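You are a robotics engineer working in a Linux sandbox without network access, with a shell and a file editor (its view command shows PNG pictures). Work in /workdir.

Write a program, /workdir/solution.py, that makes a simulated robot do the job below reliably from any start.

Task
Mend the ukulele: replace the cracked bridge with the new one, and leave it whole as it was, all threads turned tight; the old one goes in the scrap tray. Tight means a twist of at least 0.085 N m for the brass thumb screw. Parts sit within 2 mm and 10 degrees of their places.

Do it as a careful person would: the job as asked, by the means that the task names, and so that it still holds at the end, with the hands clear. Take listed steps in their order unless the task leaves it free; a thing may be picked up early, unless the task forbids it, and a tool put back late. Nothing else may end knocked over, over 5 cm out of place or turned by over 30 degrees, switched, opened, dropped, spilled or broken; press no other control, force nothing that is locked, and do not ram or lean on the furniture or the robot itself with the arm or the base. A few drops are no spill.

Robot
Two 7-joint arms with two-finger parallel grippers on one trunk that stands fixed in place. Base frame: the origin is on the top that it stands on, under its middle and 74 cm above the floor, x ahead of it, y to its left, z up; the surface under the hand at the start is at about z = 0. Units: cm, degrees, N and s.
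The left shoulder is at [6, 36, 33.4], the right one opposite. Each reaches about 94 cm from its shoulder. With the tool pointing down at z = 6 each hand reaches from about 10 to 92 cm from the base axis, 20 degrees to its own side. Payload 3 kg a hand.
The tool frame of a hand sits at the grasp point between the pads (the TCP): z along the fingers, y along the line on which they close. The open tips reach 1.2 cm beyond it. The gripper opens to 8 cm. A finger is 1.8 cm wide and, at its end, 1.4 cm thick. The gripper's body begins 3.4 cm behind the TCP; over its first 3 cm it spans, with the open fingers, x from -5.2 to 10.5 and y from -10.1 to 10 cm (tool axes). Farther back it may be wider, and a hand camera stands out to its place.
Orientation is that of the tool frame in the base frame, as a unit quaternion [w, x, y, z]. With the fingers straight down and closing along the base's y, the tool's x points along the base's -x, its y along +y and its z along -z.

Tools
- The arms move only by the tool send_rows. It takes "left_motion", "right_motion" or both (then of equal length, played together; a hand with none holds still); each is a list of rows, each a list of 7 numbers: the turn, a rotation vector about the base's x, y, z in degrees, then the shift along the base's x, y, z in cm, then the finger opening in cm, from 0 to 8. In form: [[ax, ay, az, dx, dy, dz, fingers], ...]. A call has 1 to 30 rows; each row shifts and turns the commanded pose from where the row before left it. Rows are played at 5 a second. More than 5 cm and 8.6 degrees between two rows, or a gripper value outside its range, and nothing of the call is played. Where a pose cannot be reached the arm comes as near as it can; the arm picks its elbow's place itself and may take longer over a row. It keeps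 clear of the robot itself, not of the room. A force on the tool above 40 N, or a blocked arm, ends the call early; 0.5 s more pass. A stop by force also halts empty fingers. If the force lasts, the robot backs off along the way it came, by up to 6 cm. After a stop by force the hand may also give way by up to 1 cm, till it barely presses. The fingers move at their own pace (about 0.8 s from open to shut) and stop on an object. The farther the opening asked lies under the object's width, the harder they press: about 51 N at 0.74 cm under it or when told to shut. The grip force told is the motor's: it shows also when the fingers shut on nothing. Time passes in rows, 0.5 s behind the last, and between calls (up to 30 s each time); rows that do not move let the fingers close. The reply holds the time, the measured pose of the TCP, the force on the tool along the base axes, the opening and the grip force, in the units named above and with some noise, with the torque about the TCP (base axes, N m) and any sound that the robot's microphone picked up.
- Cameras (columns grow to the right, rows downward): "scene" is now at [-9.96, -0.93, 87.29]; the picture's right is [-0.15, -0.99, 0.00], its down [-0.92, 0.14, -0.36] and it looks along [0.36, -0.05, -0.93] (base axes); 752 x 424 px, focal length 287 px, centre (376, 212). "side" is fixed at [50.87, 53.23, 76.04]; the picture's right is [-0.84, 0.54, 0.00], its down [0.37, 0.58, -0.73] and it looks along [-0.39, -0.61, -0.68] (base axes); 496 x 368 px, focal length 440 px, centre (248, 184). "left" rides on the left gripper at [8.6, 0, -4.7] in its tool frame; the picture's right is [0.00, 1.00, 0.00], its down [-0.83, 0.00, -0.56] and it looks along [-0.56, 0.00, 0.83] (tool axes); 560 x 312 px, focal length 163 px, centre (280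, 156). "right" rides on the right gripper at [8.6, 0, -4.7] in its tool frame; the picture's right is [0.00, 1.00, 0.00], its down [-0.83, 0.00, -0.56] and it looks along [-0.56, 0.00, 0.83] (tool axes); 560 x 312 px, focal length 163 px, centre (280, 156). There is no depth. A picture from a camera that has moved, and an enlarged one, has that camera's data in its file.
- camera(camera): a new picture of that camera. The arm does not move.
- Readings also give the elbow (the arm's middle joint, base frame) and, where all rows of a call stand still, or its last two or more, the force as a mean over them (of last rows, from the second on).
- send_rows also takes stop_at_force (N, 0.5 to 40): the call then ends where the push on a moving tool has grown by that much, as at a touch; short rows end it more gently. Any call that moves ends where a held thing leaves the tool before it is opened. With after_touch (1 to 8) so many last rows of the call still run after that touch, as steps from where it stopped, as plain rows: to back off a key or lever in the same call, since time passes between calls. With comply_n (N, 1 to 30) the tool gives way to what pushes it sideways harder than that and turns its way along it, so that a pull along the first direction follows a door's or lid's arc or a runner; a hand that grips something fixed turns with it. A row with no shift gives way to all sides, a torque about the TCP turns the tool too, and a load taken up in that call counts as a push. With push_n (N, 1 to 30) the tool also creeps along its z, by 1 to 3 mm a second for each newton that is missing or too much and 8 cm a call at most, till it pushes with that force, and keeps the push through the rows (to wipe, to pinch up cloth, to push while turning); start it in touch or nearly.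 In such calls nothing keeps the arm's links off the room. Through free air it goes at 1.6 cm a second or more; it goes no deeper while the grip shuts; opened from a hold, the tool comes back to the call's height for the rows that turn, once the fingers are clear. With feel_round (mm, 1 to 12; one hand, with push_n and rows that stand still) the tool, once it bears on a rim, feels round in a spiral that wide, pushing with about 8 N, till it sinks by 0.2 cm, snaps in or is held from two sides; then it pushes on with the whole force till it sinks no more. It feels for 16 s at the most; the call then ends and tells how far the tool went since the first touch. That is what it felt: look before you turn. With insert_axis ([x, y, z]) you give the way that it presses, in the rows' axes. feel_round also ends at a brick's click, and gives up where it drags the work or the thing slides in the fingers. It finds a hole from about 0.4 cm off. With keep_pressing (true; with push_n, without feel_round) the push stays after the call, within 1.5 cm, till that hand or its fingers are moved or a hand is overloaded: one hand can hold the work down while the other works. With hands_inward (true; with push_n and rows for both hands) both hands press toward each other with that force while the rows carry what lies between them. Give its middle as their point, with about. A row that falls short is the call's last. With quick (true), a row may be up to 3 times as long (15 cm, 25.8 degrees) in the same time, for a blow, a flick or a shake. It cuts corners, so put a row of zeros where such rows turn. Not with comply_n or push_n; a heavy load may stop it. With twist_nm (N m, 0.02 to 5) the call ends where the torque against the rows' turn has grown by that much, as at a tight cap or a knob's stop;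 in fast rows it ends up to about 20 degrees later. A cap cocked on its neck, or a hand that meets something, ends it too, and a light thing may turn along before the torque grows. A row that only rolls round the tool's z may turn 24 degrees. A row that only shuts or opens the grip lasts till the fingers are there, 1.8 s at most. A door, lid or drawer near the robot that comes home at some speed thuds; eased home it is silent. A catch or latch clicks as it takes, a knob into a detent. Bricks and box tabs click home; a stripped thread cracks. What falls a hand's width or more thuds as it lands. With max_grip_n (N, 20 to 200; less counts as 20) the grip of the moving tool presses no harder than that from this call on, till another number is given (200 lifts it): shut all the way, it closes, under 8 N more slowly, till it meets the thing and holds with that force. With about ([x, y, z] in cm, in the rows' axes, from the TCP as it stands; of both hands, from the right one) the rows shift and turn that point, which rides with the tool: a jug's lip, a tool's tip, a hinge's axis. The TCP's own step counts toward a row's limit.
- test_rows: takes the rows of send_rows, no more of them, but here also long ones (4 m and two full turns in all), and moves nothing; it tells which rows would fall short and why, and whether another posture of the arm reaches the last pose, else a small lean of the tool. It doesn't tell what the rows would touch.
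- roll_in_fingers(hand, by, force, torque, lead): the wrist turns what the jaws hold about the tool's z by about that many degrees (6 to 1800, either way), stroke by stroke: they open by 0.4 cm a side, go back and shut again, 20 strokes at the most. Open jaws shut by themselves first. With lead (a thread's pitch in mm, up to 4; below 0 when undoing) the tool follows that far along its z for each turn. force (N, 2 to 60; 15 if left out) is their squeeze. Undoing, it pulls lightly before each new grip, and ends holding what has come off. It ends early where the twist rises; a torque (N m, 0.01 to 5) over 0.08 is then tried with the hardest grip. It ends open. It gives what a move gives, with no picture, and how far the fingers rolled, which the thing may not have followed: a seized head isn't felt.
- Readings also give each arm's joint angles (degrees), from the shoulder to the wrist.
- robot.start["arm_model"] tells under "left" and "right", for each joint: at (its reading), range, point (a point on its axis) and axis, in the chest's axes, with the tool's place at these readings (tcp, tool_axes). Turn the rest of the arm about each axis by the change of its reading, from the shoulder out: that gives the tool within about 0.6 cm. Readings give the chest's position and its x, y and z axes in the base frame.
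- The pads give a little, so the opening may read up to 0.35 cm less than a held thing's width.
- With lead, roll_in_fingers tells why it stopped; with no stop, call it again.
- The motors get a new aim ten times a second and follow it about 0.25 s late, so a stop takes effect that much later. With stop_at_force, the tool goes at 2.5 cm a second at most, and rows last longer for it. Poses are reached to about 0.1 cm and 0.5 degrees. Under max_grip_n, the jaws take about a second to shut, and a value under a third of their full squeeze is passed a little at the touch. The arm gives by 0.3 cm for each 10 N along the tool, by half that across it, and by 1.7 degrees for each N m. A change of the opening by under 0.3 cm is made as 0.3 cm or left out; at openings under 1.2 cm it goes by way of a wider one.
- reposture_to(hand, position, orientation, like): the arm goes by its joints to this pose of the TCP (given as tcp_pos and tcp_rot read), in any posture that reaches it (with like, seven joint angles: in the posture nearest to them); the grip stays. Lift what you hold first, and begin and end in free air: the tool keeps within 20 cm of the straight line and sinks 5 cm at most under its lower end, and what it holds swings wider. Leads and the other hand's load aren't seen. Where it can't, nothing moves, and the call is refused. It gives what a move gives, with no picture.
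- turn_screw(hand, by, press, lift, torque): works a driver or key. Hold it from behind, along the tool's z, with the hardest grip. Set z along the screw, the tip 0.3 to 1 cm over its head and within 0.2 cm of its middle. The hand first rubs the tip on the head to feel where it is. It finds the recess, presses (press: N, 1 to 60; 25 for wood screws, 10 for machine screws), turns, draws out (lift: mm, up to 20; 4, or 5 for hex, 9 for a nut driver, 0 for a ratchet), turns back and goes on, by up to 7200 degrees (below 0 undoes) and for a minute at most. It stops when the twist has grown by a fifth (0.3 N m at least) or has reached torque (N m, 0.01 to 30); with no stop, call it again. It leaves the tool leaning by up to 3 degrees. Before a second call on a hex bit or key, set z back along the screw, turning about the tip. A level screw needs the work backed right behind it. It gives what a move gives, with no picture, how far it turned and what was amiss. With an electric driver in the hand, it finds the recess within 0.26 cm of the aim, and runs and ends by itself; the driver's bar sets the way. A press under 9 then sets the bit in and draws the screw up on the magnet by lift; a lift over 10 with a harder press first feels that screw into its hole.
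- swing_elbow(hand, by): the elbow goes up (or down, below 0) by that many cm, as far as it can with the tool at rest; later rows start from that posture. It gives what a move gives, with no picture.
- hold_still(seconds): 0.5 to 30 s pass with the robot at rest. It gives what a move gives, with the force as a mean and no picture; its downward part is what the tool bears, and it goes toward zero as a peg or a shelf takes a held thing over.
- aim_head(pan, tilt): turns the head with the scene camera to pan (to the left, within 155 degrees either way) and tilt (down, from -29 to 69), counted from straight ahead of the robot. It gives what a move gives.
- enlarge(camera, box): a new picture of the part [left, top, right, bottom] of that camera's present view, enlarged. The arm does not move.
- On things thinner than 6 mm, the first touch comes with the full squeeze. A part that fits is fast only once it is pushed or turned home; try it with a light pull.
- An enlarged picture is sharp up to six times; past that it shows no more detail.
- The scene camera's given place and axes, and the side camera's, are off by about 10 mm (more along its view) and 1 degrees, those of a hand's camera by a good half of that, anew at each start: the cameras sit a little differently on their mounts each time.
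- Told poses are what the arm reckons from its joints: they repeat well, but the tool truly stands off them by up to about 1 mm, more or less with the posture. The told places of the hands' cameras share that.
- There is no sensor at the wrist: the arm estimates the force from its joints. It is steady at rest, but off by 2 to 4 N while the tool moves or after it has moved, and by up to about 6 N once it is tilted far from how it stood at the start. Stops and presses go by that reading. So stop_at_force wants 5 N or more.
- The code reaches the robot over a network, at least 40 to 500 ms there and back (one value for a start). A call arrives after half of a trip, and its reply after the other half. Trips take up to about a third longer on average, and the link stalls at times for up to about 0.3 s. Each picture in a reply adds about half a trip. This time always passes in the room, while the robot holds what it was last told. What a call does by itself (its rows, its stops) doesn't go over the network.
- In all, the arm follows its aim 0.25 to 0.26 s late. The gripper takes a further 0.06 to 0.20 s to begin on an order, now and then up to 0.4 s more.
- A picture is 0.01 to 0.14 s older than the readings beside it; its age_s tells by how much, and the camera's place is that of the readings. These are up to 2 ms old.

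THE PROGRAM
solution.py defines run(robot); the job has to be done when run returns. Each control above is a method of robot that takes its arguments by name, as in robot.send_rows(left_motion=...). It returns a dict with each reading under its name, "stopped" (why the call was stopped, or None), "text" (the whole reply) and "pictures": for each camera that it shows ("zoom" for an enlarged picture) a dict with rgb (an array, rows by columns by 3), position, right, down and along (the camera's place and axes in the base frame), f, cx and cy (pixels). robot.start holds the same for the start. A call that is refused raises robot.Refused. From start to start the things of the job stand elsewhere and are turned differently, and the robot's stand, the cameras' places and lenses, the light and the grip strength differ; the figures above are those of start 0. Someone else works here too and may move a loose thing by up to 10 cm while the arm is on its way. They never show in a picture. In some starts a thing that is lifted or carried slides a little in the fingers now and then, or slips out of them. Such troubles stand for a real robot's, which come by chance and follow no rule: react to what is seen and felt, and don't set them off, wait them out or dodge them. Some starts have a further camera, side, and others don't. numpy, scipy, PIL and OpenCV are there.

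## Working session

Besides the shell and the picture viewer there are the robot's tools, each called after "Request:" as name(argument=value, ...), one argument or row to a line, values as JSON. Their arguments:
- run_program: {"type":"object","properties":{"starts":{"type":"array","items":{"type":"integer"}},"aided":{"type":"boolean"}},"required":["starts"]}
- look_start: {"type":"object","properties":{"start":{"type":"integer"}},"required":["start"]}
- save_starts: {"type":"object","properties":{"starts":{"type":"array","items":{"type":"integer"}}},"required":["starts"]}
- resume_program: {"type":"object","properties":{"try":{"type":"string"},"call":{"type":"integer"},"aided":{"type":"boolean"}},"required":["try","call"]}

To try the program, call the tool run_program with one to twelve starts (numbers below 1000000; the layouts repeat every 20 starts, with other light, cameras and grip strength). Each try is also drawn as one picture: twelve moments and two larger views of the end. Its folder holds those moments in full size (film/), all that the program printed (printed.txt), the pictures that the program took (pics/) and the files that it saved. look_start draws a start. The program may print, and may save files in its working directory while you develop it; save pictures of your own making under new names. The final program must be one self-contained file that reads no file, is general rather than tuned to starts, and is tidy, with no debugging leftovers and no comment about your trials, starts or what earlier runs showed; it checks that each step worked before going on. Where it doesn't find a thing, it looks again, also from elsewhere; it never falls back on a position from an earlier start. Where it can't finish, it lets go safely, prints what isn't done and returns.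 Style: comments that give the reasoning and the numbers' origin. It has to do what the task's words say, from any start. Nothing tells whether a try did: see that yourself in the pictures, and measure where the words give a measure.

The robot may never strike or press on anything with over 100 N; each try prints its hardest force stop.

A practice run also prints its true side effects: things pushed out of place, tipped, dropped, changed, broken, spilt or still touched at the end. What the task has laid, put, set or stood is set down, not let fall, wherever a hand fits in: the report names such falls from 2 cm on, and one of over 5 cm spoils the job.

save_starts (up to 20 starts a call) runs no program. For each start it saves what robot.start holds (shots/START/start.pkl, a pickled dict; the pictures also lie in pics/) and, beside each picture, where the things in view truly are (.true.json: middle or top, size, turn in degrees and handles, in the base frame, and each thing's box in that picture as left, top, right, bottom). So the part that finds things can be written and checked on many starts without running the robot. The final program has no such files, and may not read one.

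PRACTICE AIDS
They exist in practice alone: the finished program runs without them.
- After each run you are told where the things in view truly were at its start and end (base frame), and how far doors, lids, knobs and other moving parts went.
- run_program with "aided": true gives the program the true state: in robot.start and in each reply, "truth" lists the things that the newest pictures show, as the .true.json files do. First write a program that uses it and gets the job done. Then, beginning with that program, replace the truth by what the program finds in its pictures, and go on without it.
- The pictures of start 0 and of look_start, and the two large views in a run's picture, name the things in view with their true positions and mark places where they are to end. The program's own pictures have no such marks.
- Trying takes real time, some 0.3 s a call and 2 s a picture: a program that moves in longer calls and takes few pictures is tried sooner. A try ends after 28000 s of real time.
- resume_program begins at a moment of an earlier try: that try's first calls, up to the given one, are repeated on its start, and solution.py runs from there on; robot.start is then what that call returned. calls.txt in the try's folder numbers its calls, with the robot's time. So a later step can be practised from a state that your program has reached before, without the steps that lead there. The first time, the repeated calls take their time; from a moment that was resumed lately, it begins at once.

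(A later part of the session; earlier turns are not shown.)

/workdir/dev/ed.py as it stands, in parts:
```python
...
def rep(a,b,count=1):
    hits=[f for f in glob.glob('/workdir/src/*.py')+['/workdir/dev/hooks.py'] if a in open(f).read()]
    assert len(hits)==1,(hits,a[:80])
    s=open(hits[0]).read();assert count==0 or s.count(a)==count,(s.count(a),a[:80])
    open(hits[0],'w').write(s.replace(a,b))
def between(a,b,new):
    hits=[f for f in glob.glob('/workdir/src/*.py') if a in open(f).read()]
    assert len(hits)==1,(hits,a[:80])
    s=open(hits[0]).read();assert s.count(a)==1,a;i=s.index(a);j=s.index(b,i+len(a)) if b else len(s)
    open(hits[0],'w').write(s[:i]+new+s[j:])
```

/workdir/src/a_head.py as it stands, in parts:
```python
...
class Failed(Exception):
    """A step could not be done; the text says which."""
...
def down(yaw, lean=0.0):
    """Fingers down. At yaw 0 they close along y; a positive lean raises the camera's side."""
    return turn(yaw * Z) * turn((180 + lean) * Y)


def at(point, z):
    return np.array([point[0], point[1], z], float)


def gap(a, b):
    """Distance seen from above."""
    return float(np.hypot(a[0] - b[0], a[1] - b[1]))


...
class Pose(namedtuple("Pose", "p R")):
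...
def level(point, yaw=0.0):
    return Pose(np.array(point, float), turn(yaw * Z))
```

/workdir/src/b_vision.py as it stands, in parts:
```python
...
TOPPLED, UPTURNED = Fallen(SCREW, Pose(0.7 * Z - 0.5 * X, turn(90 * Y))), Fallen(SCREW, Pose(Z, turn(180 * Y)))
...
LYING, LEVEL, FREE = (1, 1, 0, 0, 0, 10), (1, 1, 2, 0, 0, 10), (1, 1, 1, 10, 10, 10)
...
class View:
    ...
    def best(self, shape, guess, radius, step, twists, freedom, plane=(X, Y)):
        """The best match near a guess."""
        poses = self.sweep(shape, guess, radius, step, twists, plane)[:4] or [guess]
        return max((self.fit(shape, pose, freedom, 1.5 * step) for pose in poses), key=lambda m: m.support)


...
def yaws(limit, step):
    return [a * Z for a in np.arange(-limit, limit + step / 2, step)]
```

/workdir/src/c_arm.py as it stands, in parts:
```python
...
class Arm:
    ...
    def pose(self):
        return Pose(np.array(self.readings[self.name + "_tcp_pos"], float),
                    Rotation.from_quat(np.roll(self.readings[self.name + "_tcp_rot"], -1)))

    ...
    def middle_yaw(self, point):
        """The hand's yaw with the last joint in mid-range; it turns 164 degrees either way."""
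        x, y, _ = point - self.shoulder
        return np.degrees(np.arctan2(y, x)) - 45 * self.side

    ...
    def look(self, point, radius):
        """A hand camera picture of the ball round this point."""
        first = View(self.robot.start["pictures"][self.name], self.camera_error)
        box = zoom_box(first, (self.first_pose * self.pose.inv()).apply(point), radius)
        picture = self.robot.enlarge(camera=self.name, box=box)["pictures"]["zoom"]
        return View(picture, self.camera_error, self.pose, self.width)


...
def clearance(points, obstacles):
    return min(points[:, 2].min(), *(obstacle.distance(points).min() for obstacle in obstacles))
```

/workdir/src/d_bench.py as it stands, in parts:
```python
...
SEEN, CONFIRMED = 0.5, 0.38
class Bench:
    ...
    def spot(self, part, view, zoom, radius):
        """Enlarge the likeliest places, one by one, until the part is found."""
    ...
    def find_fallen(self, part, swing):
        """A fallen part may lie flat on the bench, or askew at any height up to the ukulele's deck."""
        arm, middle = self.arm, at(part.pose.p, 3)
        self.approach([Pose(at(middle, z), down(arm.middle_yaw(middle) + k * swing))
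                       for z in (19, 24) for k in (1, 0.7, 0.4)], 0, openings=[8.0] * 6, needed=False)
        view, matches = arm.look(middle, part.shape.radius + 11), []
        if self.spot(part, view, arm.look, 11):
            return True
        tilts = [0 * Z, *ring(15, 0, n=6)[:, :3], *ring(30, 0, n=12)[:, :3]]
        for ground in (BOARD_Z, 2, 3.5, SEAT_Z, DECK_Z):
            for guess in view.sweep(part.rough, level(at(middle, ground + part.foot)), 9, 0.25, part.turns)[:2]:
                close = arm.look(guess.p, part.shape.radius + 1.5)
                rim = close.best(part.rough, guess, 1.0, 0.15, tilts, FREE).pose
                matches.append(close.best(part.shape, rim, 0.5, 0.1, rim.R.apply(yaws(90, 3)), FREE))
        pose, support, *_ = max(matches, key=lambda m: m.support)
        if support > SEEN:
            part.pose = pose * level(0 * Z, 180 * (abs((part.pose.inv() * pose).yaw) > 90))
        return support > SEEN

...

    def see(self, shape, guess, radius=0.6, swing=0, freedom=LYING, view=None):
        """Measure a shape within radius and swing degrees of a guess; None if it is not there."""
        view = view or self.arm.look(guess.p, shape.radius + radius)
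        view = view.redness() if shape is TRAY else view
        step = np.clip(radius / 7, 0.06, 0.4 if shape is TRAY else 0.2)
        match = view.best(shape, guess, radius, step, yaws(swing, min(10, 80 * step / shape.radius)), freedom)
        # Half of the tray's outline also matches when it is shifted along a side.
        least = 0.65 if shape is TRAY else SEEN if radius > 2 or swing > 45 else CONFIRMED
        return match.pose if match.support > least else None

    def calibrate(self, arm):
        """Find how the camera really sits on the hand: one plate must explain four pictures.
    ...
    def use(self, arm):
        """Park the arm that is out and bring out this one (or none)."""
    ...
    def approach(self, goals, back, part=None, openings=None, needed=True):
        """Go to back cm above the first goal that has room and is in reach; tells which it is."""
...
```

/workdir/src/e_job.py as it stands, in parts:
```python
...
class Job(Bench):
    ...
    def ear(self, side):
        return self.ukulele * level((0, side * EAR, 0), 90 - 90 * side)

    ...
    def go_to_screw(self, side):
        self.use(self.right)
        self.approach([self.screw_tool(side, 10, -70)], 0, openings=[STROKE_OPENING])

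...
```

```bash
cd /workdir && cat src/e_job.py
```

```text
# ---------------------------------------------------------------------------------------- the job

THREAD = 0.52           # a screw stands this far above its seat when it is off its thread
LEAD = 0.08 / 360       # cm per degree
TIGHT = 0.085           # N m
HARDEST = 200           # as a limit on the grip, this lifts the limit
ROLL = 23.9             # a row that only rolls may turn 24 degrees
STROKE_OPENING = 2.0    # frees the 1.4 cm head, and the fingers still pass the fretboard's end
# Where to try next if a screw lands on the rim of its hole, which has about 0.6 mm of play.
NUDGES = [np.array([x, y, 0]) for x, y in ((0, 0), (0, 0), (0.07, 0), (-0.07, 0), (0, 0.07), (0, -0.07))]


class Job(Bench):
    rests = ()          # where the cover plate can be laid down

    def steps(self):
        return [("park the arms", self.clear_the_view),
                ("find the ukulele", self.get_bearings),
                ("find the loose things", lambda: self.survey(self.stand, self.tray, self.new)),
                ("calibrate the right hand's camera", lambda: self.calibrate(self.right)),
                ("undo the tail screw", lambda: self.undo_screw(1)),
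                ("put the tail screw in the stand", lambda: self.stow_screw(1)),
                ("undo the neck screw", lambda: self.undo_screw(-1)),
                ("put the neck screw in the stand", lambda: self.stow_screw(-1)),
                ("take off the cover plate", self.take_off_plate),
                ("put the cracked bridge in the scrap tray", self.scrap_old_bridge),
                ("seat the new bridge", self.seat_new_bridge),
                ("put the cover plate on", self.put_on_plate),
                # Both screws are started before either is tight, so that the plate can still settle.
                ("put the neck screw in", lambda: self.fetch_screw(-1)),
                ("start the neck screw", lambda: self.start_screw(-1)),
                ("put the tail screw in", lambda: self.fetch_screw(1)),
                ("start the tail screw", lambda: self.start_screw(1)),
                ("tighten the tail screw", lambda: self.tighten(1)),
                ("tighten the neck screw", lambda: self.tighten(-1))]

    def attempt(self, name, step):
        """Every step begins by looking at how things stand, so one that goes wrong is simply redone."""
        for _ in range(3):
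            try:
                if self.arm and not self.load and self.arm.width < 1.6:     # still shut, maybe on a screw
                    self.arm.open(STROKE_OPENING)
                step()
                return True
            except (Failed, self.robot.Refused) as trouble:
                print(f"Could not {name}: {trouble}")
        return False

    def stand_back(self):
        """Put whatever is still held back where it was taken from, and park."""
        if self.load:
            places = [self.load.pose or self.stray.pose] + [rest.at_height(self.load.foot) for rest in self.rests]
            self.lay_down(places)
        self.use(None)

    def clear_the_view(self):
        for arm in (self.left, self.right):
            arm.opening = 3.0
            # The hands begin over the leaflets and near the wall; reposturing swings wide and may sink.
            arm.move(arm.pose.at_height(max(38, arm.pose.p[2])), Pose(np.array([36, 26 * arm.side, 48]), down(0)))
        for arm in (self.left, self.right):
            arm.take_posture(PARKED)

    def get_bearings(self):
        view, seen = self.find_ukulele()
        self.calibrate(self.left)
        self.head_error[:3] += (self.ukulele.p - seen.p) @ view.axes

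    # ---- screws

    def ear(self, side):
        return self.ukulele * level((0, side * EAR, 0), 90 - 90 * side)

    def screw_tool(self, side, z, swing=0.0):
        """The hand on a screw; at no swing its fingers close across the ukulele."""
        return Pose(at(self.screws[side].pose.p, z), down(self.ukulele.yaw + 90 + swing))

    def screw_height(self, side):
        """Measure a screw in its ear; tells how far its head is above the plate."""
        screw = self.screws[side]
        self.arm.move(self.arm.pose.at_height(10), self.screw_tool(side, 10, -70))
        seen = self.see(HEAD, screw.pose, 0.8, freedom=LEVEL)
        if not seen or gap(seen.p, self.ear(side).p) > 0.8:
            raise Failed("a thumb screw is not in its ear")
        screw.pose = level(seen.p)
        return seen.p[2] - PLATE_Z

    def go_to_screw(self, side):
        self.use(self.right)
        self.approach([self.screw_tool(side, 10, -70)], 0, openings=[STROKE_OPENING])

    def spin(self, side, height, degrees, rows=6, force=25):
        """Turn a screw in strokes of so many rows, anticlockwise if degrees is above 0.

        Long strokes swing the fingers over the fretboard (6.65 high), so they grip higher up.
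        """
        arm, roll = self.arm, np.sign(degrees) * ROLL
        stroke = ([[0] * 7] + [[0, 0, roll, 0, 0, 0, 0]] * rows
                  + [[0] * 6 + [STROKE_OPENING]] + [[0, 0, -roll, 0, 0, 0, STROKE_OPENING]] * rows)
        for done in np.arange(0, degrees, 2 * rows * roll):
            z = PLATE_Z + np.clip(height + done * LEAD, 0, THREAD) + SCREW_GRIP_Z
            start = self.screw_tool(side, max(z, 7.98) if rows > 4 else z, -rows * roll / 2)
            if done == 0:
                arm.move(start.moved(1.2 * Z))
                if arm.feel(start, step=0.3, force=8) > 0.3:
                    raise Failed("the fingers do not get down round a thumb screw")
            elif abs(arm.pose.p[2] - start.p[2]) > 0.08:
                arm.move(start)
            if arm.send(2 * stroke, max_grip_n=force):
                raise Failed("the hand met something while turning a thumb screw")

    def undo_screw(self, side):
        self.screws[side].pose = level(self.ear(side).p)
        self.go_to_screw(side)
        height = self.screw_height(side)
        self.spin(side, height, 180, rows=4, force=HARDEST)
        self.spin(side, height + 0.04, max(0, THREAD - 0.04 - height) / LEAD + 360)
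        if self.screw_height(side) < THREAD - 0.1:
            raise Failed("a thumb screw does not come undone")

    def take_screw(self, screw):
        """Get a loose screw into the right hand: out of its hole, or from wherever it has rolled to."""
        if not self.load and screw.pose:
            self.hover_over(screw, [self.right])
            if self.see(HEAD, screw.pose, 0.8):
                self.pick(screw, [self.right])
                self.lift_out(1.4)
        if not self.load:
            screw.pose = None
            shape, pose = self.find_stray()
            if shape is UPTURNED:
                self.tip_over(pose)
                shape, pose = self.find_stray()
            if shape is UPTURNED:
                raise Failed("a fallen thumb screw stands on its head")
            self.stray.pose = pose
            self.pick(self.stray, [self.right])
        if self.load is self.stray:
            self.right_screw(screw)

    def find_stray(self):
        """Find a fallen screw: the head camera shows what is brass, the hand's whether that is it and how it lies."""
        things, others = self.obstacles(), [screw.pose.p for screw in self.screws.values() if screw.pose]
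        for _, view in self.overviews():
            guesses = [view.lift(pixel, z + 0.7) - 0.7 * Z for pixel in view.brass_spots()
                       if all(gap(view.lift(pixel, p[2] + 0.7), p) > 1.2 for p in others)
                       for z in (0, BOARD_Z, STAND_Z, DECK_Z, PLATE_Z)]
            guesses = [p for p in guesses if abs(clearance(p[None], things)) < 0.8]
            for guess in sorted(guesses, key=lambda p: gap(p, self.stand.pose.p))[:8]:
                self.use(self.right)
                self.approach([Pose(at(guess, guess[2] + z), down(self.right.middle_yaw(guess) + swing))
                               for z in (7, 13) for swing in (0, 60, -60)], 0, openings=[3.0] * 6, needed=False)
                close = self.right.look(guess, 3.5)
                shape, match = max(((shape, close.best(shape, level(guess), 1.5, 0.1, turns, LYING)) for shape, turns
                                    in ((TOPPLED, yaws(180, 10)), (UPTURNED, [0 * Z]))), key=lambda m: m[1].support)
                if match.support > SEEN and abs(clearance(match.pose.p[None], things)) < 0.1:
                    return shape, match.pose
        raise Failed("a fallen thumb screw is not in sight")

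    def tip_over(self, pose):
        """Brush a screw off its head onto its side. The fingertips pass 1.85 high; its rim swings up to 1.72."""
        things = self.obstacles()
        ways = [level(pose.p + 3.05 * Z, yaw) for yaw in range(0, 360, 30)]
        ways.sort(key=lambda way: -clearance(way.apply(ring(2.5, -2.3, x=1.5)[:, :3]), things))
        starts = [(way, way * Pose(-1.8 * X, down(half))) for way in ways for half in (0, 180)]
        way, start = starts[self.approach([start for _, start in starts], 1.5, openings=[0.0] * len(starts))]
        self.arm.feel(start, step=0.3, force=8)
        self.arm.feel(start.moved(way.R.apply(3 * X)), step=0.3, force=8)

    def right_screw(self, screw):
        """Stand a screw up in a slack grip: its tip stays against the stand's side while the head swings over it.

        A lean of the hand gives the first 25 degrees, where the tip would only be pushed back.
        """
        arm, stray = self.arm, self.stray
        pinch = stray.held.apply(0.7 * Z)
        walls = [self.stand.pose * level((x, y, STAND_Z - 0.5), yaw)
                 for x, y, yaw in ((1.6, 0, 0), (-1.6, 0, 180), (0, 3.5, 90), (0, -3.5, -90))]

        def tool(wall, lean, angle, away=0.0):
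            hand, swing = turn(-lean * Y) * stray.grip.pose.R, turn(-angle * Y)
            head = swing.apply((SHANK + 0.5) * X) + (0.2 * np.sin(np.radians(angle)) + away) * X
            return wall * Pose(head - hand.apply(pinch), hand)

        walls.sort(key=lambda wall: arm.strain(tool(wall, 0, 0)))
        wall = walls[self.approach([tool(wall, 25, 25, 0.4) for wall in walls], 2, self.stand)]
        for lean, angle in ((25, 25), (0, 65)):
            arm.feel(tool(wall, lean, angle, 0.4), step=0.4, force=10)
            arm.send(arm.rows([arm.pose] + [tool(wall, lean, a) for a in range(angle, 91, 5)]), stop_at_force=25)
            arm.move(tool(wall, lean, 90, 1.2))
        screw.grip = SCREW_GRIPS[0]
        screw.held = Pose(pinch + 0.5 * Z, screw.grip.pose.R.inv())
        arm.load = screw
        arm.shut(screw.force)

    def stow_screw(self, side):
        screw = self.screws[side]
        self.take_screw(screw)
        self.over_hole(self.stand_hole(side), 5)
        self.stand.pose = self.see(STAND, self.stand.pose, 1.4, 3) or self.stand.pose
        self.insert_screw(HOLE, self.stand_hole(side), 0)
        self.let_go()
        seen = self.see(HEAD, level(at(screw.pose.p, STAND_Z)))
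        if not seen:
            raise Failed("a thumb screw does not stand in the stand")
        screw.pose = level(seen.p)

    def lift_out(self, height):
        """Draw the load out of its seat, gently, so that it cannot take the ukulele along."""
        if self.arm.feel(self.arm.pose.moved(height * Z), step=0.25, force=10) < -0.4:
            name = self.load.name
            self.let_go()
            raise Failed(f"the {name} does not come out")

    def stand_hole(self, side):
        """The first screw goes into the far hole, so that the second is not carried past it."""
        holes = sorted((self.stand.pose.apply((0, y, STAND_Z)) for y in (STAND_HOLE, -STAND_HOLE)),
                       key=lambda hole: gap(hole, self.ukulele.p))
        return level(holes[side > 0])

    def over_hole(self, hole, height):
        self.approach([Pose(hole.p + SCREW_GRIP_Z * Z, down(yaw)) for yaw in (90, 75, 105, 60, 120, 45)], height)

    def insert_screw(self, shape, hole, proud):
        """Put the held screw into a hole, until its head is proud cm above it."""
        arm, screw = self.arm, self.arm.load
        for nudge in NUDGES:
            arm.move(Pose(hole.p + (SHANK + 0.8 + SCREW_GRIP_Z) * Z, arm.pose.R), step=1.0)
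            self.measure_load(SCREW)
            view = arm.look(hole.p, shape.radius + 0.5)
            hole = self.see(shape, hole, 0.5, view=view)
            if not hole:
                raise Failed("the hole for a thumb screw is not in sight")
            offset = thread_offset(view, hole.p) if shape is EAR_HOLE else 0 * Z
            place = level(hole.p + offset + nudge + proud * Z, (arm.pose * screw.held).yaw)
            self.line_up(place.moved(-0.6 * offset), SHANK - proud + 0.2)
            left = self.set_down(place.moved(-0.6 * offset))
            if left > 0.2:      # the tip stands in the ear, on the wood: it draws the plate over the thread
                arm.feel((place * screw.held.inv()).at_height(arm.pose.p[2]), step=0.05, force=10)
                left = self.set_down(place)
            if left < 0.2:
                return
        raise Failed("a thumb screw does not go into its hole")

    def fetch_screw(self, side):
        screw = self.screws[side]
        self.take_screw(screw)
        self.over_hole(self.ear(side), 2.5)
        self.insert_screw(EAR_HOLE, self.ear(side), THREAD)
        screw.pose = level((self.arm.pose * screw.held).p)
        self.arm.send([[0, 0, -ROLL, 0, 0, 0, 0]] * 3)
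        self.arm.open(STROKE_OPENING)

    def start_screw(self, side):
        self.spin(side, self.screw_height(side), -1400)
        if self.screw_height(side) > THREAD - 0.15:
            raise Failed("a thumb screw does not take its thread")

    def tighten(self, side):
        """Run the screw down, then turn it with the hardest grip: that slips at about 0.2 N m,
        which is well over what is asked and does the thread no harm.
        """
        self.go_to_screw(side)
        height = self.screw_height(side)
        self.spin(side, height, -max(height, 0.01) / LEAD)
        self.spin(side, 0, -380, rows=4, force=HARDEST)
        tight = any(self.bears_twist(side, swing) for swing in (15, 5, -5))
        if self.screw_height(side) > 0.1 or not tight:
            raise Failed("a thumb screw does not get tight")

    def bears_twist(self, side, swing):
        """Whether the twist passes TIGHT before the screw turns; 0.03 N m more for the reading's noise."""
        arm = self.arm
        start = self.screw_tool(side, PLATE_Z + SCREW_GRIP_Z, swing)
        arm.move(start)
        arm.shut(HARDEST)
        stopped = arm.send([[0, 0, -4, 0, 0, 0, 0]] * 4, twist_nm=TIGHT + 0.03)
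        turned = np.degrees((arm.pose.R * start.R.inv()).magnitude())
        arm.open(STROKE_OPENING)
        return bool(stopped) and turned < 4

    # ---- cover plate

    def resting_places(self):
        """Where the plate can lie: clear of all known things, and on bare bench near the screw stand.

        Other things show as edges of over 25 % contrast. A hard shadow does too, so a few cm of
        such edge only count against a place.
        """
        wide = self.survey(self.new, self.tray)
        view = self.head_view(zoom_box(wide, self.stand.pose.p, 28))
        bench = at(self.stand.pose.p, 0) + grid(*[np.arange(-32, 32, 0.25)] * 2, 0).reshape(256, 256, 3)
        a, b, total = np.moveaxis(sample(view.edges(1.0), view.project(bench)), -1, 0)
        edges = (np.hypot(a, b) > 0.93 * total) | ~view.shows(bench)
        footprint = cv2.getStructuringElement(cv2.MORPH_ELLIPSE, (61, 61))
        clutter = cv2.filter2D(edges / 8, -1, footprint)[::4, ::4]          # in cm: an edge is two cells wide
        spots = sorted(zip(bench[::4, ::4][clutter < 8], clutter[clutter < 8]),
                       key=lambda spot: gap(spot[0], self.stand.pose.p) + 2 * spot[1])
        things = self.obstacles(but=self.plate) + TRUNK + [Prism(self.new.pose, 0, 0, 4.5, 2)]
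        rim = np.vstack(PLATE_RIM + [ring(3, 0, n=8)])[:, :3] - PLATE_DEPTH * Z
        # A hand can lean only along the strap, so that had best point at the gap before the mast.
        places = [level(at(spot, PLATE_DEPTH), yaw) for yaw in (-65, -90, -115) for spot, _ in spots[:200]]
        places = [place for place in places if all(thing.distance(place.apply(rim)).min() > 0.8 for thing in things)]
        if not places:
            raise Failed("there is no room to lay the cover plate down")
        return places

    def take_off_plate(self):
        if not self.load:
            self.rests = self.resting_places()
            self.pick(self.plate, [self.right])
            self.lift_out(1.2)
        self.rest_plate()

    def rest_plate(self):
        self.lay_down(self.rests)
        seen = self.see(PLATE, self.plate.pose.at_height(PLATE_DEPTH), 1.5, 10)
        if not seen:
            raise Failed("the cover plate does not lie on the bench")
        self.plate.pose = seen

    def measure_well(self, tool):
        """Measure the open ukulele from above, with the hand turned as it will work there."""
        self.approach([tool], 0)
        seen = self.see(WELL, self.ukulele, 0.8, 3) or self.see(WELL, self.ukulele, 4, 10)
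        if not seen:
            raise Failed("the ukulele's well is not in sight")
        self.ukulele = seen

    def lower_plate(self):
        """Bring the held plate into the well, the way round that it was; tells whether it went in."""
        plate, place = self.plate, self.ukulele
        if plate.grip.pose.p[0]:        # held near an end, it sags too much
            return False
        for _ in range(3):
            if self.approach([place * plate.held.inv()], 3.5, self.new, needed=False) is None:
                break
            if not (self.measure_load(PLATE) and self.can_place(place, but=self.new)):
                break
            self.line_up(place, 0.8)
            if self.settle(place):
                return True
        return False

    def put_on_plate(self):
        plate = self.plate
        for _ in range(3):
            if not self.load:
                self.pick(plate, [self.right, self.left])
            if self.lower_plate():
                break
            self.rest_plate()       # for a fresh grip
            self.measure_well(Pose(at(self.ukulele.p, 14), down(self.ukulele.yaw + 180)))
        else:
            raise Failed("the cover plate does not go into the well")
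        self.let_go()
        seen = self.see(PLATE, self.ukulele, 0.6, 3, FREE)
        if not seen or seen.tilt > 1.5 or seen.p[2] > PLATE_Z + 0.12:
            raise Failed("the cover plate does not sit in the well")
        plate.pose = self.ukulele = level(at(seen.p, PLATE_Z), seen.yaw)

    # ---- bridges

    def seat(self):
        return self.ukulele.at_height(SEAT_Z)

    def tray_goals(self):
        """Tool poses that stand the held bridge in the tray, the easiest first.

        The tray lies between the ukulele's neck and the other arm's column, so the hand may have to lean.
        """
        arm, held, tray = self.arm, self.old.held, self.tray.pose
        middle, goals = arm.middle_yaw(tray.p), []
        for tilt in [0 * Z] + [axis for angle in (7, 14, 19, 24, 30) for axis in ring(angle, 0, n=28)[:, :3]]:
            for swing in range(-130, 131, 10):
                rotation = turn(tilt) * down(middle + swing)
                slant = np.sin(np.radians(Pose(held.p, rotation * held.R).tilt))
                for spot in tray.apply(grid((-1, 0, 0.6, 1.2), (-2.1, 0, 2.1), TRAY_FLOOR_Z + 2 * slant)):
                    goal = Pose(spot - rotation.apply(held.p), rotation)
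                    cramped = max(0, 1.5 - arm.leeway(goal))
                    goals.append((np.linalg.norm(tilt) + 25 * cramped + abs(swing) / 8 + gap(spot, tray.p), goal))
        return [goal for _, goal in sorted(goals, key=lambda g: g[0])]

    def scrap_old_bridge(self):
        old = self.old
        if not old.pose:
            self.use(self.left)
            self.measure_well(Pose(at(self.ukulele.p, 14), down(self.ukulele.yaw + 180)))
            old.pose = self.seat()
        if not self.load:
            self.pick(old, [self.left])
            self.lift_out(0.8)
        arm = self.arm
        for _ in range(4):
            goals = self.tray_goals()
            goal = goals[self.approach(goals, 10)]
            held = old.held
            self.measure_load(BRIDGE)
            seen = self.see(TRAY, self.tray.pose, 1.5, 6) or self.see(TRAY, self.tray.pose, 12, 90)
            if not seen:
                raise Failed("the scrap tray is not in sight")
            before, self.tray.pose = self.tray.pose, seen
            if gap(before.p, seen.p) < 0.25 and np.linalg.norm(held.p - old.held.p) < 0.25:
                break
        arm.feel(goal.moved(1.2 * Z), step=0.5, force=9)
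        left = arm.feel(goal.moved(-0.4 * Z))
        if left > 1.4:
            raise Failed("the hand does not get down into the scrap tray")
        self.let_go(10)
        seen = self.see(BRIDGE, level(at(old.pose.p, TRAY_FLOOR_Z), old.pose.yaw), 2, 30)
        if not seen:
            raise Failed("the cracked bridge does not stand in the scrap tray")
        old.pose = seen

    def seat_new_bridge(self):
        new = self.new
        if not self.load:
            self.pick(new, [self.right, self.left])
        arm = self.arm
        half = min((level(0 * Z, yaw) for yaw in (0, 180)), key=lambda h: arm.strain(self.seat() * h * new.held.inv()))
        for _ in range(5):
            self.measure_well((self.seat() * half * new.held.inv()).moved(7 * Z))
            place = self.seat() * half
            arm.move((place * new.held.inv()).moved(1.6 * Z), step=1.5)
            self.measure_load(BRIDGE)
            self.line_up(place, 0.5)
            if self.settle(place):
                break
        else:
            raise Failed("the new bridge does not go into its ring")
        self.let_go(7)
        view = arm.look(self.ukulele.p, WELL.radius + 0.6)
        self.ukulele = self.see(WELL, self.ukulele, 0.6, 2, view=view) or self.ukulele
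        seen = self.see(BRIDGE, self.seat(), 0.6, 10)
        new.pose = seen or new.pose
        if not (seen and gap(seen.p, self.ukulele.p) < 0.15 and abs((self.ukulele.inv() * seen).yaw) < 6):
            raise Failed("the new bridge does not sit in its ring")


def run(robot):
    job = Job(robot)
    steps = job.steps()
    for number, (name, step) in enumerate(steps):
        if not job.attempt(name, step):
            print("Not done:", "; ".join(name for name, _ in steps[number:]))
            break
    job.attempt("get the hands clear", job.stand_back)
```

```bash
cd /workdir && cat dev/build.sh dev/resume.sh dev/hooks.py dev/drop.py dev/x_screwdrop.py dev/sum.sh dev/ed.py; ls runs | tail -20
```

```text
#!/bin/bash
# build.sh [final]: concatenates src/ into solution.py (with the logging hooks unless "final")
cd /workdir; cat src/[a-y]_*.py > solution.py
[ "$1" = final ] || cat dev/hooks.py $1 >> solution.py
python3 -c "import solution"; rm -rf __pycache__; wc -l solution.py; date
#!/bin/bash
# resume.sh RUNDIR CALL [extra.py]: dev build that restores the program's state saved at that call
cd /workdir; dev/build.sh "$3"; echo "_RESUME='$(cat runs/$1/state$2.txt)'" >> solution.py


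# ======== development hooks (never in the final file)
import pickle as _pk, time as _time
np.set_printoptions(precision=2,suppress=True,linewidth=250)
_S=dict(n=0,truth=[],t=0,calls=0)
def _log(*a): print(f"{_S['t']:.0f}#{_S['calls']}",*a,file=open('log.txt','a'))
def _ps(p): return f"{p.p} y{p.yaw:.1f} t{p.tilt:.1f}"
def _name(shape): return [k for k,v in globals().items() if v is shape][0]
class _Robot:
    def __init__(s,r): s._r=r;s.start=r.start;s.Refused=r.Refused
    def __getattr__(s,k):
        def f(**a):
            try: r=getattr(s._r,k)(**a)
            except s.Refused as e: _log('  ! REFUSED',k,e);raise
            _S['calls']+=1;_S['t']=r.get('time',_S['t'])
            if r.get('pictures'): _S['truth']=r.get('truth') or []
            ex=[l for l in r['text'].split('\n') if 'sound' in l.lower() or 'stopped' in l or 'short' in l]
            if k=='test_rows' and 'every row' not in r['text']: _log('   short:',r['text'][22:150])
            elif ex:
                h='left' if 'left_motion' in a or a.get('hand')=='left' else 'right'
                _log('  !',k,[e[:110] for e in ex],r.get(h+'_tcp_pos'),r.get(h+'_contact_force'),r.get(h+'_grip_width'))
            return r
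        return f
_best=View.best
def _best2(v,shape,guess,radius,step,twists,freedom,*a,**k):
    m=_best(v,shape,guess,radius,step,twists,freedom,*a,**k);_S['n']+=1;tag=f"m{_S['n']:03d}_{_name(shape)}"
    key={'PLATE':'cover','BRIDGE':'bridge','HEAD':'thumb','SCREW':'thumb','TOPPLED':'thumb','UPTURNED':'thumb','TRAY':'tray'}.get(_name(shape),'???')
    T=[(t['centre'],t.get('yaw'),t.get('tilt')) for t in _S['truth'] if key in t['name'] and 'centre' in t and gap(t['centre'],guess.p)<3]
    _log('   ',tag,'r',radius,'free' if freedom[3] else 'lev' if freedom[2] else 'ly',m and f"{_ps(m.pose)} s{m.support:.2f}",*T)
    if not hasattr(v,'_file'):
        v._file=tag;cv2.imwrite(tag+'.png',v.rgb[...,::-1])
    _pk.dump(dict(file=v._file,picture={k:x for k,x in v.picture.items() if k!='rgb'},eye=v.eye,axes=v.axes,tool=v.tool and (v.tool.p,v.tool.R.as_quat()),opening=v.opening,shape=_name(shape),guess=(guess.p,guess.R.as_quat()),args=(radius,step,twists,freedom,*a),kw=k,pose=m and (m.pose.p,m.pose.R.as_quat()),support=m and m.support,truth=_S['truth']),open(tag+'.pkl','wb'))
    return m
View.best=_best2
def _wrap(cls,name,fmt=None):
    f=getattr(cls,name)
    def g(s,*a,**k):
        if fmt is None: _log('==',name,*[getattr(x,'name',x) for x in a if isinstance(x,(int,Part,Arm))],f'cpu{_time.process_time():.0f}')
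        r=f(s,*a,**k)
        if fmt: _log('  ',name,fmt(s,a,r))
        return r
    setattr(cls,name,g)
for _n in 'survey pick'.split(): _wrap(Job,_n)
_wrap(Job,'calibrate',lambda s,a,r:(a[0].camera_error,_ps(s.ukulele)))
_wrap(Job,'find_leaflets',lambda s,a,r:([_ps(p*level((9.65,0,0))) for p in s.leaflets],[(t['centre'][:2],t['yaw']) for t in _S['truth'] if 'leaflet' in t['name']]))
_wrap(Job,'approach',lambda s,a,r:(r,s.arm.name,s.arm.pose.p,s.arm.angles(s.arm.pose).round(0),np.round(s.arm.readings[s.arm.name+'_joint angles']).astype(int).tolist()))
_wrap(Job,'set_down',lambda s,a,r:(round(r,2),_ps(s.arm.pose*s.arm.load.held)))
_wrap(Job,'line_up',lambda s,a,r:((s.arm.pose*s.arm.load.held).p-a[0].p))
_wrap(Job,'measure_load',lambda s,a,r:(s.arm.load.held.p,(s.arm.load.held.R*s.arm.load.grip.pose.R).as_rotvec(degrees=True)))
_wrap(Job,'screw_height',lambda s,a,r:round(r,3))
_wrap(Job,'resting_places',lambda s,a,r:(len(r),[_ps(p) for p in r[:3]]))
_wrap(Arm,'shut',lambda s,a,r:(s.pose.p,s.width,s.readings[s.name+'_gripper_force']))
_ov=Job.overviews
def _ov2(s):
    for w,v in _ov(s):
        _S['n']+=1;_pk.dump(dict(wide=w.picture,view=v.picture,error=s.head_error,truth=_S['truth']),open(f"o{_S['n']:03d}.pkl",'wb'));yield w,v
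Job.overviews=_ov2
import base64 as _b64, zlib as _zl
_RESUME=None
def _state(j):
    pk=lambda p:p and (p.p,p.R.as_quat())
    parts=[j.plate,j.new,j.old,j.stand,j.tray,j.screws[1],j.screws[-1]]
    return dict(rests=[pk(p) for p in j.rests[:40]],parts=[pk(p.pose) for p in parts],uke=pk(j.ukulele),leaf=[pk(p) for p in j.leaflets],head=j.head_error,err=[j.left.camera_error,j.right.camera_error],arm=j.arm and j.arm.name,
      first=[pk(j.left.first_pose),pk(j.right.first_pose)],model=j.robot.start['arm_model'],rd={k:v for k,v in j.left.readings.items() if k not in('pictures','truth','text','arm_model')},
      pics={h:dict({k:v for k,v in j.robot.start['pictures'][h].items()},rgb=np.zeros((312,560,3),np.uint8)) for h in('left','right')})
_att=Job.attempt
def _att2(j,name,step):
    global _RESUME
    if _RESUME:
        st=_pk.loads(_zl.decompress(_b64.b64decode(_RESUME)))
        if st['name']!=name: return True
        _RESUME=None;up=lambda x:x and Pose(np.array(x[0]),Rotation.from_quat(x[1]))
        for p,x in zip([j.plate,j.new,j.old,j.stand,j.tray,j.screws[1],j.screws[-1]],st['parts']): p.pose=up(x)
        j.ukulele=up(st['uke']);j.leaflets=[up(x) for x in st['leaf']];j.head_error=st['head'];j.arm=st['arm'] and getattr(j,st['arm'])
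        for a,e,f in zip((j.left,j.right),st['err'],st['first']): a.camera_error=e;a.first_pose=up(f)
        _S['calls']=st['calls'];j.rests=[up(x) for x in st.get('rests',[])] or [j.plate.pose]
    _log('#### STEP',name)
    open(f"state{_S['calls']}.txt",'wb').write(_b64.b64encode(_zl.compress(_pk.dumps(dict(_state(j),name=name,calls=_S['calls'])))))
    def step2():
        try: step()
        except Exception as e:
            import traceback
            _log('XXXX',repr(e),[f.name for f in traceback.extract_tb(e.__traceback__) if f.name not in('g','f','step2','<lambda>')]);raise
    return _att(j,name,step2)
Job.attempt=_att2
_wrap(Job,'bears_twist',lambda s,a,r:r)
_wrap(Job,'find');_wrap(Job,'find_fallen',lambda s,a,r:(r,_ps(a[0].pose)))
_to=thread_offset
def thread_offset(*a):
    r=_to(*a);_log('   thread',r);return r
_run=run
def run(robot):
    r=_Robot(robot)
    if _RESUME:
        st=_pk.loads(_zl.decompress(_b64.b64decode(_RESUME)));r.start={**st['rd'],**robot.start,'pictures':st['pics'],'arm_model':st['model']}
    try: _run(r)
    except Exception as e:
        import traceback
        _log('XXXX CRASH',traceback.format_exc()[-900:]);print('CRASH',repr(e))
# simulated slip-outs: opens the fingers at a random row of a carry
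import random as _rd, os as _os
_D=dict(plan={},done=set(),step='')
_att3=Job.attempt
def _att4(j,name,step):
    _D['step']=name;return _att3(j,name,step)
Job.attempt=_att4
_mv=Arm.move
def _mv2(s,*goals,step=4.0):
    name=_D['step']
    if s.load and len(goals)>2 and name not in _D['done'] and name in _D['plan']:
        _D['done'].add(name);rows=s.rows(s.way(goals,step))+[[0]*7]*2;k=int(_D['plan'][name]*(len(rows)-2))
        w=s.width+1.3
        rows=[list(r) for r in rows[:k+2]]
        for r in rows[max(0,k-1):]: r[6]=w
        load,s.load=s.load,None;s.send(rows);s.load=load;_log('SIMDROP',name,k,s.pose.p)
        s.send([[0]*7])
    return _mv(s,*goals,step=step)
Arm.move=_mv2
def _steps(j,f=Job.steps):
    out=f(j)[:5]
    for k in range(5):
        n=f'stow{k}';_D['plan'][n]=_rd.uniform(.1,1);out.append((n,lambda:j.stow_screw(1)))
        n=f'fetch{k}';_D['plan'][n]=_rd.uniform(.1,1);out.append((n,lambda:j.fetch_screw(1)))
        out.append(('unthread',lambda:j.spin(1,.5,200)))
    return out[:12]
Job.steps=_steps
_rs=Job.right_screw
def _rs2(j,s):
    _rs(j,s);j.measure_load(SCREW)
Job.right_screw=_rs2
#!/bin/bash
date; for r in /workdir/runs/$1*; do echo "${r##*/} $(grep STEP $r/log.txt | tail -1) picks $(grep -c '== pick' $r/log.txt) surveys $(grep -c '== survey' $r/log.txt) setdowns $(grep -c set_down $r/log.txt) short $(grep -c short: $r/log.txt)"; grep -E "XXXX|passed its limit|[sS]ound" $r/log.txt | cut -c1-200 | head -5; done
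import glob
def rep(a,b,count=1):
    hits=[f for f in glob.glob('/workdir/src/*.py')+['/workdir/dev/hooks.py'] if a in open(f).read()]
    assert len(hits)==1,(hits,a[:80])
    s=open(hits[0]).read();assert count==0 or s.count(a)==count,(s.count(a),a[:80])
    open(hits[0],'w').write(s.replace(a,b))
def between(a,b,new):
    hits=[f for f in glob.glob('/workdir/src/*.py') if a in open(f).read()]
    assert len(hits)==1,(hits,a[:80])
    s=open(hits[0]).read();assert s.count(a)==1,a;i=s.index(a);j=s.index(b,i+len(a)) if b else len(s)
    open(hits[0],'w').write(s[:i]+new+s[j:])
026_start110
026_start111
026_start112
026_start113
026_start114
026_start69
027_start120
027_start121
027_start123
027_start125
027_start127
027_start129
027_start131
027_start132
028_start121
028_start123
028_start125
028_start131
029_start125
030_start125
```

```bash
cd /workdir && cat dev/v.py dev/m.py dev/slides.py dev/lg.sh; ls runs/030*; cat runs/030*/printed.txt
```

```text
import sys,time; sys.path.insert(0,'/workdir/dev')
from u import *
for f in sorted(glob.glob('/workdir/src/[a-y]_*.py')): exec(compile(open(f).read(),f,'exec'))
np.set_printoptions(precision=3,suppress=True,linewidth=170)
def P(run,n): return pickle.load(open(f'/workdir/runs/{run}/{n}.pkl','rb'))
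def draw(view,items,k=1,crop=None):
    im=cv2.resize(view.rgb,None,fx=k,fy=k,interpolation=cv2.INTER_CUBIC);allp=[]
    for shape,m in items:
        pose=m.pose if isinstance(m,Match) else m
        pts,px,_=view.trace(shape,pose);allp.append(px)
        for p,q in zip(pts,px):
            ok=isinstance(m,Match) and len(m.points) and np.linalg.norm(m.points-p,axis=1).min()<.02
            cv2.circle(im,tuple(int(round((x*k-.5)*16)) for x in q),16,(0,255,0) if ok else (255,0,255),-1,cv2.LINE_AA,4)
    if crop:
        c=np.vstack(allp).mean(0)*k;im=cv2.getRectSubPix(im,crop,tuple(map(float,c)))
    return im
def ps(m):
    p=m.pose if isinstance(m,Match) else m
    return f"{p.p} yaw {p.yaw:.1f} tilt {p.tilt:.1f}"+(f" sup {m.support:.2f}" if isinstance(m,Match) else '')
def mkpose(x): return x and Pose(np.array(x[0]),Rotation.from_quat(x[1]))
def meas(run,n=None):
    f=run if n is None else sorted(glob.glob(f'/workdir/runs/{run}*/m{n:03d}_*.pkl'))[-1]
    d=pickle.load(open(f,'rb'));pic=dict(d['picture'],rgb=cv2.imread(f[:f.rindex('/')+1]+d['file']+'.png')[...,::-1].copy())
    v=View(pic,np.zeros(6),mkpose(d['tool']),d['opening']);v.eye,v.axes=d['eye'],d['axes']
    d.update(view=v,S=globals().get(d['shape']),guess=mkpose(d['guess']),pose=mkpose(d['pose']),f=f);return d
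def recal(run,ns,quiet=False):
    shots=[]
    for n in ns:
        d=meas(run,n);v=View(d['view'].picture,np.zeros(6),d['view'].tool,d['opening'])
        m=max((v.best(PLATE,d['guess'].moved(dz*Z),2,.2,yaws(2,2),FREE) for dz in (-1,0,1)),key=lambda m:m.support);shots.append((v.picture,m))
    def misses(x): return np.concatenate([((View(p,x[:6]).project(level(at(x[6:8],6.3),x[8]).apply(m.points))-m.pixels)*m.normals).sum(1) for p,m in shots])
    s=least_squares(misses,np.r_[np.zeros(6),m.pose.p[:2],0],loss='soft_l1',f_scale=.4)
    if not quiet: print(run,s.x,round(s.fun.std(),2),[(round(m.support,2),round(m.pose.p[2],2)) for _,m in shots])
    return s.x[:6]
def remeas(run,n,e):
    d=meas(run,n);v=d['view'];d['view']=View(v.picture,e,v.tool,v.opening);return d
import base64,zlib
class FakeRobot:
    class Refused(Exception): pass
    def test_rows(s,**k): return dict(text='every row is in reach')
def restore(run,call):
    st=pickle.loads(zlib.decompress(base64.b64decode(open(f'/workdir/runs/{run}/state{call}.txt').read())))
    r=FakeRobot();r.start={**st['rd'],'pictures':st['pics'],'arm_model':st['model']};j=Job(r)
    for p,x in zip(j.parts,st['parts']): p.pose=mkpose(x)
    j.ukulele=mkpose(st['uke']);j.leaflets=[mkpose(x) for x in st['leaf']];j.head_error=st['head'];j.arm=st['arm'] and getattr(j,st['arm']);return j
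# m.py [-r] cols scale run:n,n,n ...   draws logged matches (-r: fit again with the present code)
from v import *
a=sys.argv[1:];redo=a[0]=='-r';a=a[redo:];ims=[]
for x in a[2:]:
    run,ns=x.split(':')
    for n in ns.split(','):
        d=meas(run,int(n));v=d['view']
        m=v.best(d['S'],d['guess'],*d['args'],**d['kw']) if redo else d['pose'] and v.fit(d['S'],d['pose'],[0]*6,0)
        if redo: print(run,n,d['shape'],m and ps(m))
        im=draw(v,[(d['S'],m or d['guess'])],float(a[1])*560/v.rgb.shape[1]);cv2.putText(im,f'{run} {n}',(4,14),0,.45,(255,255,0));ims.append(im)
tile(ims,int(a[0]),'t')
import sys,glob,re,numpy as np
for pat in sys.argv[1:]:
  for r in sorted(glob.glob(f'/workdir/runs/{pat}*/log.txt')):
    step='';out=[];last=None;steps=0
    for l in open(r):
        if 'STEP' in l: step=l.split('STEP')[1].strip();last=None;steps+=1
        if 'measure_load' in l:
            v=np.array([float(x) for x in re.findall(r'-?\d+\.\d*',l.split('measure_load')[1])])
            if (abs(v[0])>.25 or np.abs(v[3:5]).max()>5 or (('screw' in step and abs(v[2]-1.38)>.22) or ('plate' in step and abs(v[2]-1.5)>.25) or ('bridge' in step and abs(v[2]-1.85)>.25))) and last is None:
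                last=v;out.append(f"{step[:28]} {v[[0,2]]} {v[4]:.0f}")
        if 'slipped' in l: out.append('DROP '+step)
        if '== find' in l: out.append('find '+l.split('find')[1][:10])
    print(r.split('/')[-2],steps,'|'.join(out))
#!/bin/bash
# lg.sh RUN FROMPATTERN [lines]: a run's log, shortened
sed -n "/$2/,\$p" /workdir/runs/$1/log.txt | sed -E 's/np.float64//g; s/array//g; s/the force on the tool changed by as much as was asked[^]]*/touch/; s/stopped in //; s/ +/ /g; s/the arm would //; s/reaches the last pose from here//' | head -${3:-60} | cut -c1-170
calls.txt
film
film.png
log.txt
m001_HEAD.pkl
m001_HEAD.png
m003_TOPPLED.pkl
m003_TOPPLED.png
m004_UPTURNED.pkl
m005_TOPPLED.pkl
m005_TOPPLED.png
m006_UPTURNED.pkl
m007_TOPPLED.pkl
m007_TOPPLED.png
m008_UPTURNED.pkl
m009_TOPPLED.pkl
m009_TOPPLED.png
m010_UPTURNED.pkl
m012_TOPPLED.pkl
m012_TOPPLED.png
m013_UPTURNED.pkl
m015_TOPPLED.pkl
m015_TOPPLED.png
m016_UPTURNED.pkl
m017_TOPPLED.pkl
m017_TOPPLED.png
m018_UPTURNED.pkl
m019_TOPPLED.pkl
m019_TOPPLED.png
m020_UPTURNED.pkl
m021_TOPPLED.pkl
m021_TOPPLED.png
m022_UPTURNED.pkl
m024_TOPPLED.pkl
m024_TOPPLED.png
m025_UPTURNED.pkl
m026_TOPPLED.pkl
m026_TOPPLED.png
m027_UPTURNED.pkl
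m028_TOPPLED.pkl
m028_TOPPLED.png
m029_UPTURNED.pkl
m030_TOPPLED.pkl
m030_TOPPLED.png
m031_UPTURNED.pkl
m033_TOPPLED.pkl
m033_TOPPLED.png
m034_UPTURNED.pkl
m035_TOPPLED.pkl
m035_TOPPLED.png
m036_UPTURNED.pkl
m037_TOPPLED.pkl
m037_TOPPLED.png
m038_UPTURNED.pkl
m039_TOPPLED.pkl
m039_TOPPLED.png
m040_UPTURNED.pkl
m041_TOPPLED.pkl
m041_TOPPLED.png
m042_UPTURNED.pkl
m043_TOPPLED.pkl
m043_TOPPLED.png
m044_UPTURNED.pkl
m045_TOPPLED.pkl
m045_TOPPLED.png
m046_UPTURNED.pkl
m047_TOPPLED.pkl
m047_TOPPLED.png
m048_UPTURNED.pkl
m050_TOPPLED.pkl
m050_TOPPLED.png
m051_UPTURNED.pkl
m052_TOPPLED.pkl
m052_TOPPLED.png
m053_UPTURNED.pkl
m054_TOPPLED.pkl
m054_TOPPLED.png
m055_UPTURNED.pkl
m056_TOPPLED.pkl
m056_TOPPLED.png
m057_UPTURNED.pkl
m059_TOPPLED.pkl
m059_TOPPLED.png
m060_UPTURNED.pkl
m061_TOPPLED.pkl
m061_TOPPLED.png
m062_UPTURNED.pkl
m063_TOPPLED.pkl
m063_TOPPLED.png
m064_UPTURNED.pkl
m065_TOPPLED.pkl
m065_TOPPLED.png
m066_UPTURNED.pkl
m068_TOPPLED.pkl
m068_TOPPLED.png
m069_UPTURNED.pkl
m070_TOPPLED.pkl
m070_TOPPLED.png
m071_UPTURNED.pkl
m072_TOPPLED.pkl
m072_TOPPLED.png
m073_UPTURNED.pkl
m074_TOPPLED.pkl
m074_TOPPLED.png
m075_UPTURNED.pkl
o002.pkl
o011.pkl
o014.pkl
o023.pkl
o032.pkl
o049.pkl
o058.pkl
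o067.pkl
pics
printed.txt
solution.py
state256.txt
state68.txt
Could not stow0: no hand can get at the fallen thumb screw
Could not stow0: a fallen thumb screw stands on its head
Could not stow0: a fallen thumb screw stands on its head
Not done: stow0; fetch0; unthread; stow1; fetch1; unthread; stow2
```

```bash
cd /workdir && python3 dev/slides.py 017 018 019 02[0-6] 2>/dev/null | awk 'NF>2' | cut -c1-200
```

```text
017_start23 11 seat the new bridge [-0.63  1.83] -0
017_start31 11 seat the new bridge [0.38 1.91] 0
018_start41 14 put the tail screw in the st [-0.09  1.76] 3
018_start45 14 seat the new bridge [-0.79  1.96] -0
018_start49 10 put the tail screw in the st [-0.07  1.74] -1
018_start52 14 take off the cover plate [-0.29  1.47] -26
018_start53 14 take off the cover plate [-0.06  1.55] -17
020_start47 2 find  cover pla
021_start47 1 find  cover pla
022_start47 8 find  cover pla|put the cover plate on [-1.68  2.64] 20
023_start51 17 seat the new bridge [0.69 2.19] 2
025_start63 19 take off the cover plate [-0.27  1.58] -0|seat the new bridge [-0.63  1.91] -0|find  cover pla|put the cover plate on [-2.67  0.41] 0
025_start64 19 seat the new bridge [-0.68  1.84] 0
025_start65 19 seat the new bridge [-0.66  1.94] 0
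025_start69 13 put the cover plate on [-1.72  1.24] 16
025_start75 19 put the cover plate on [0.46 1.65] -0
025_start77 19 put the cover plate on [0.42 1.74] 0
025_start78 19 find  cover pla|DROP put the cover plate on|find  cover pla|put the cover plate on [0.42 1.64] 0
025_start79 19 seat the new bridge [0.09 2.31] -3|find  cover pla|put the cover plate on [-2.35  1.54] 11
025_start86 19 seat the new bridge [0.1  2.12] -1
026_start104 13 put the cracked bridge in th [-0.11  2.28] -1|seat the new bridge [-0.69  1.96] -1|DROP put the cover plate on|find  cover pla|find  cover pla
026_start110 19 put the cracked bridge in th [-0.01  2.45] -0
026_start111 19 seat the new bridge [0.52 2.28] 1|put the cover plate on [0.37 1.68] 0|put the neck screw in [0.05 1.67] -0
026_start113 19 put the cover plate on [0.41 1.5 ] 0
```

```bash
cd /workdir/dev && cat > e1.py <<'EOF'
from ed import *
rep('''("calibrate the right hand's camera", lambda: self.calibrate(self.right)),''','''("find the screws", self.find_screws),''')
rep('''    def screw_tool(self, side, z, swing=0.0):''','''    def find_screws(self):
        self.calibrate(self.right)
        for side, screw in self.screws.items():
            screw.pose = level(self.ear(side).p)

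    def screw_tool(self, side, z, swing=0.0):''')
rep('''        self.screws[side].pose = level(self.ear(side).p)
        self.go_to_screw(side)
''','''        self.go_to_screw(side)
''')
between('''            for guess in sorted(guesses, key=lambda p: gap(p, self.stand.pose.p))[:8]:''','''        raise Failed("a fallen thumb screw is not in sight")''',
'''            for guess in sorted(guesses, key=lambda p: gap(p, self.stand.pose.p))[:8]:
                self.use(self.right)
                for swing in (0, 110, -110):
                    close = self.look_over(guess, 3.5, (7, 13), swing)
                    matches = {TOPPLED: close.best(TOPPLED, level(guess), 1.5, 0.1, yaws(180, 10), LYING),
                               UPTURNED: close.best(UPTURNED, level(guess), 1.5, 0.1, yaws(0, 1), LYING)}
                    shape = max(matches, key=lambda shape: matches[shape].support)
                    pose, support, *_ = matches[shape]
                    if support < 0.3 or abs(clearance(pose.p[None], things)) > 0.1:
                        break
                    if support > SEEN:
                        return shape, pose
''')
between('''        arm, middle = self.arm, at(part.pose.p, 3)
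        self.approach(''','''        if self.spot(part, view, arm.look, 11):''','''        arm, middle = self.arm, at(part.pose.p, 3)
        view, matches = self.look_over(middle, part.shape.radius + 11, (16, 21), swing), []
''')
rep('''    def see(self, shape, guess,''','''    def look_over(self, point, radius, heights, swing):
        """A picture from above a point, with the open hand turned by as much of swing as it can be."""
        goals = [Pose(point + z * Z, down(self.arm.middle_yaw(point) + k * swing)) for z in heights for k in (1, 0.7, 0.4)]
        self.approach(goals, 0, openings=[8.0] * len(goals), needed=False)
        return self.arm.look(point, radius)

    def see(self, shape, guess,''')
EOF
python3 e1.py && cd .. && dev/build.sh
```

```text
1583 solution.py
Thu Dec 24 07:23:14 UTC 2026
```

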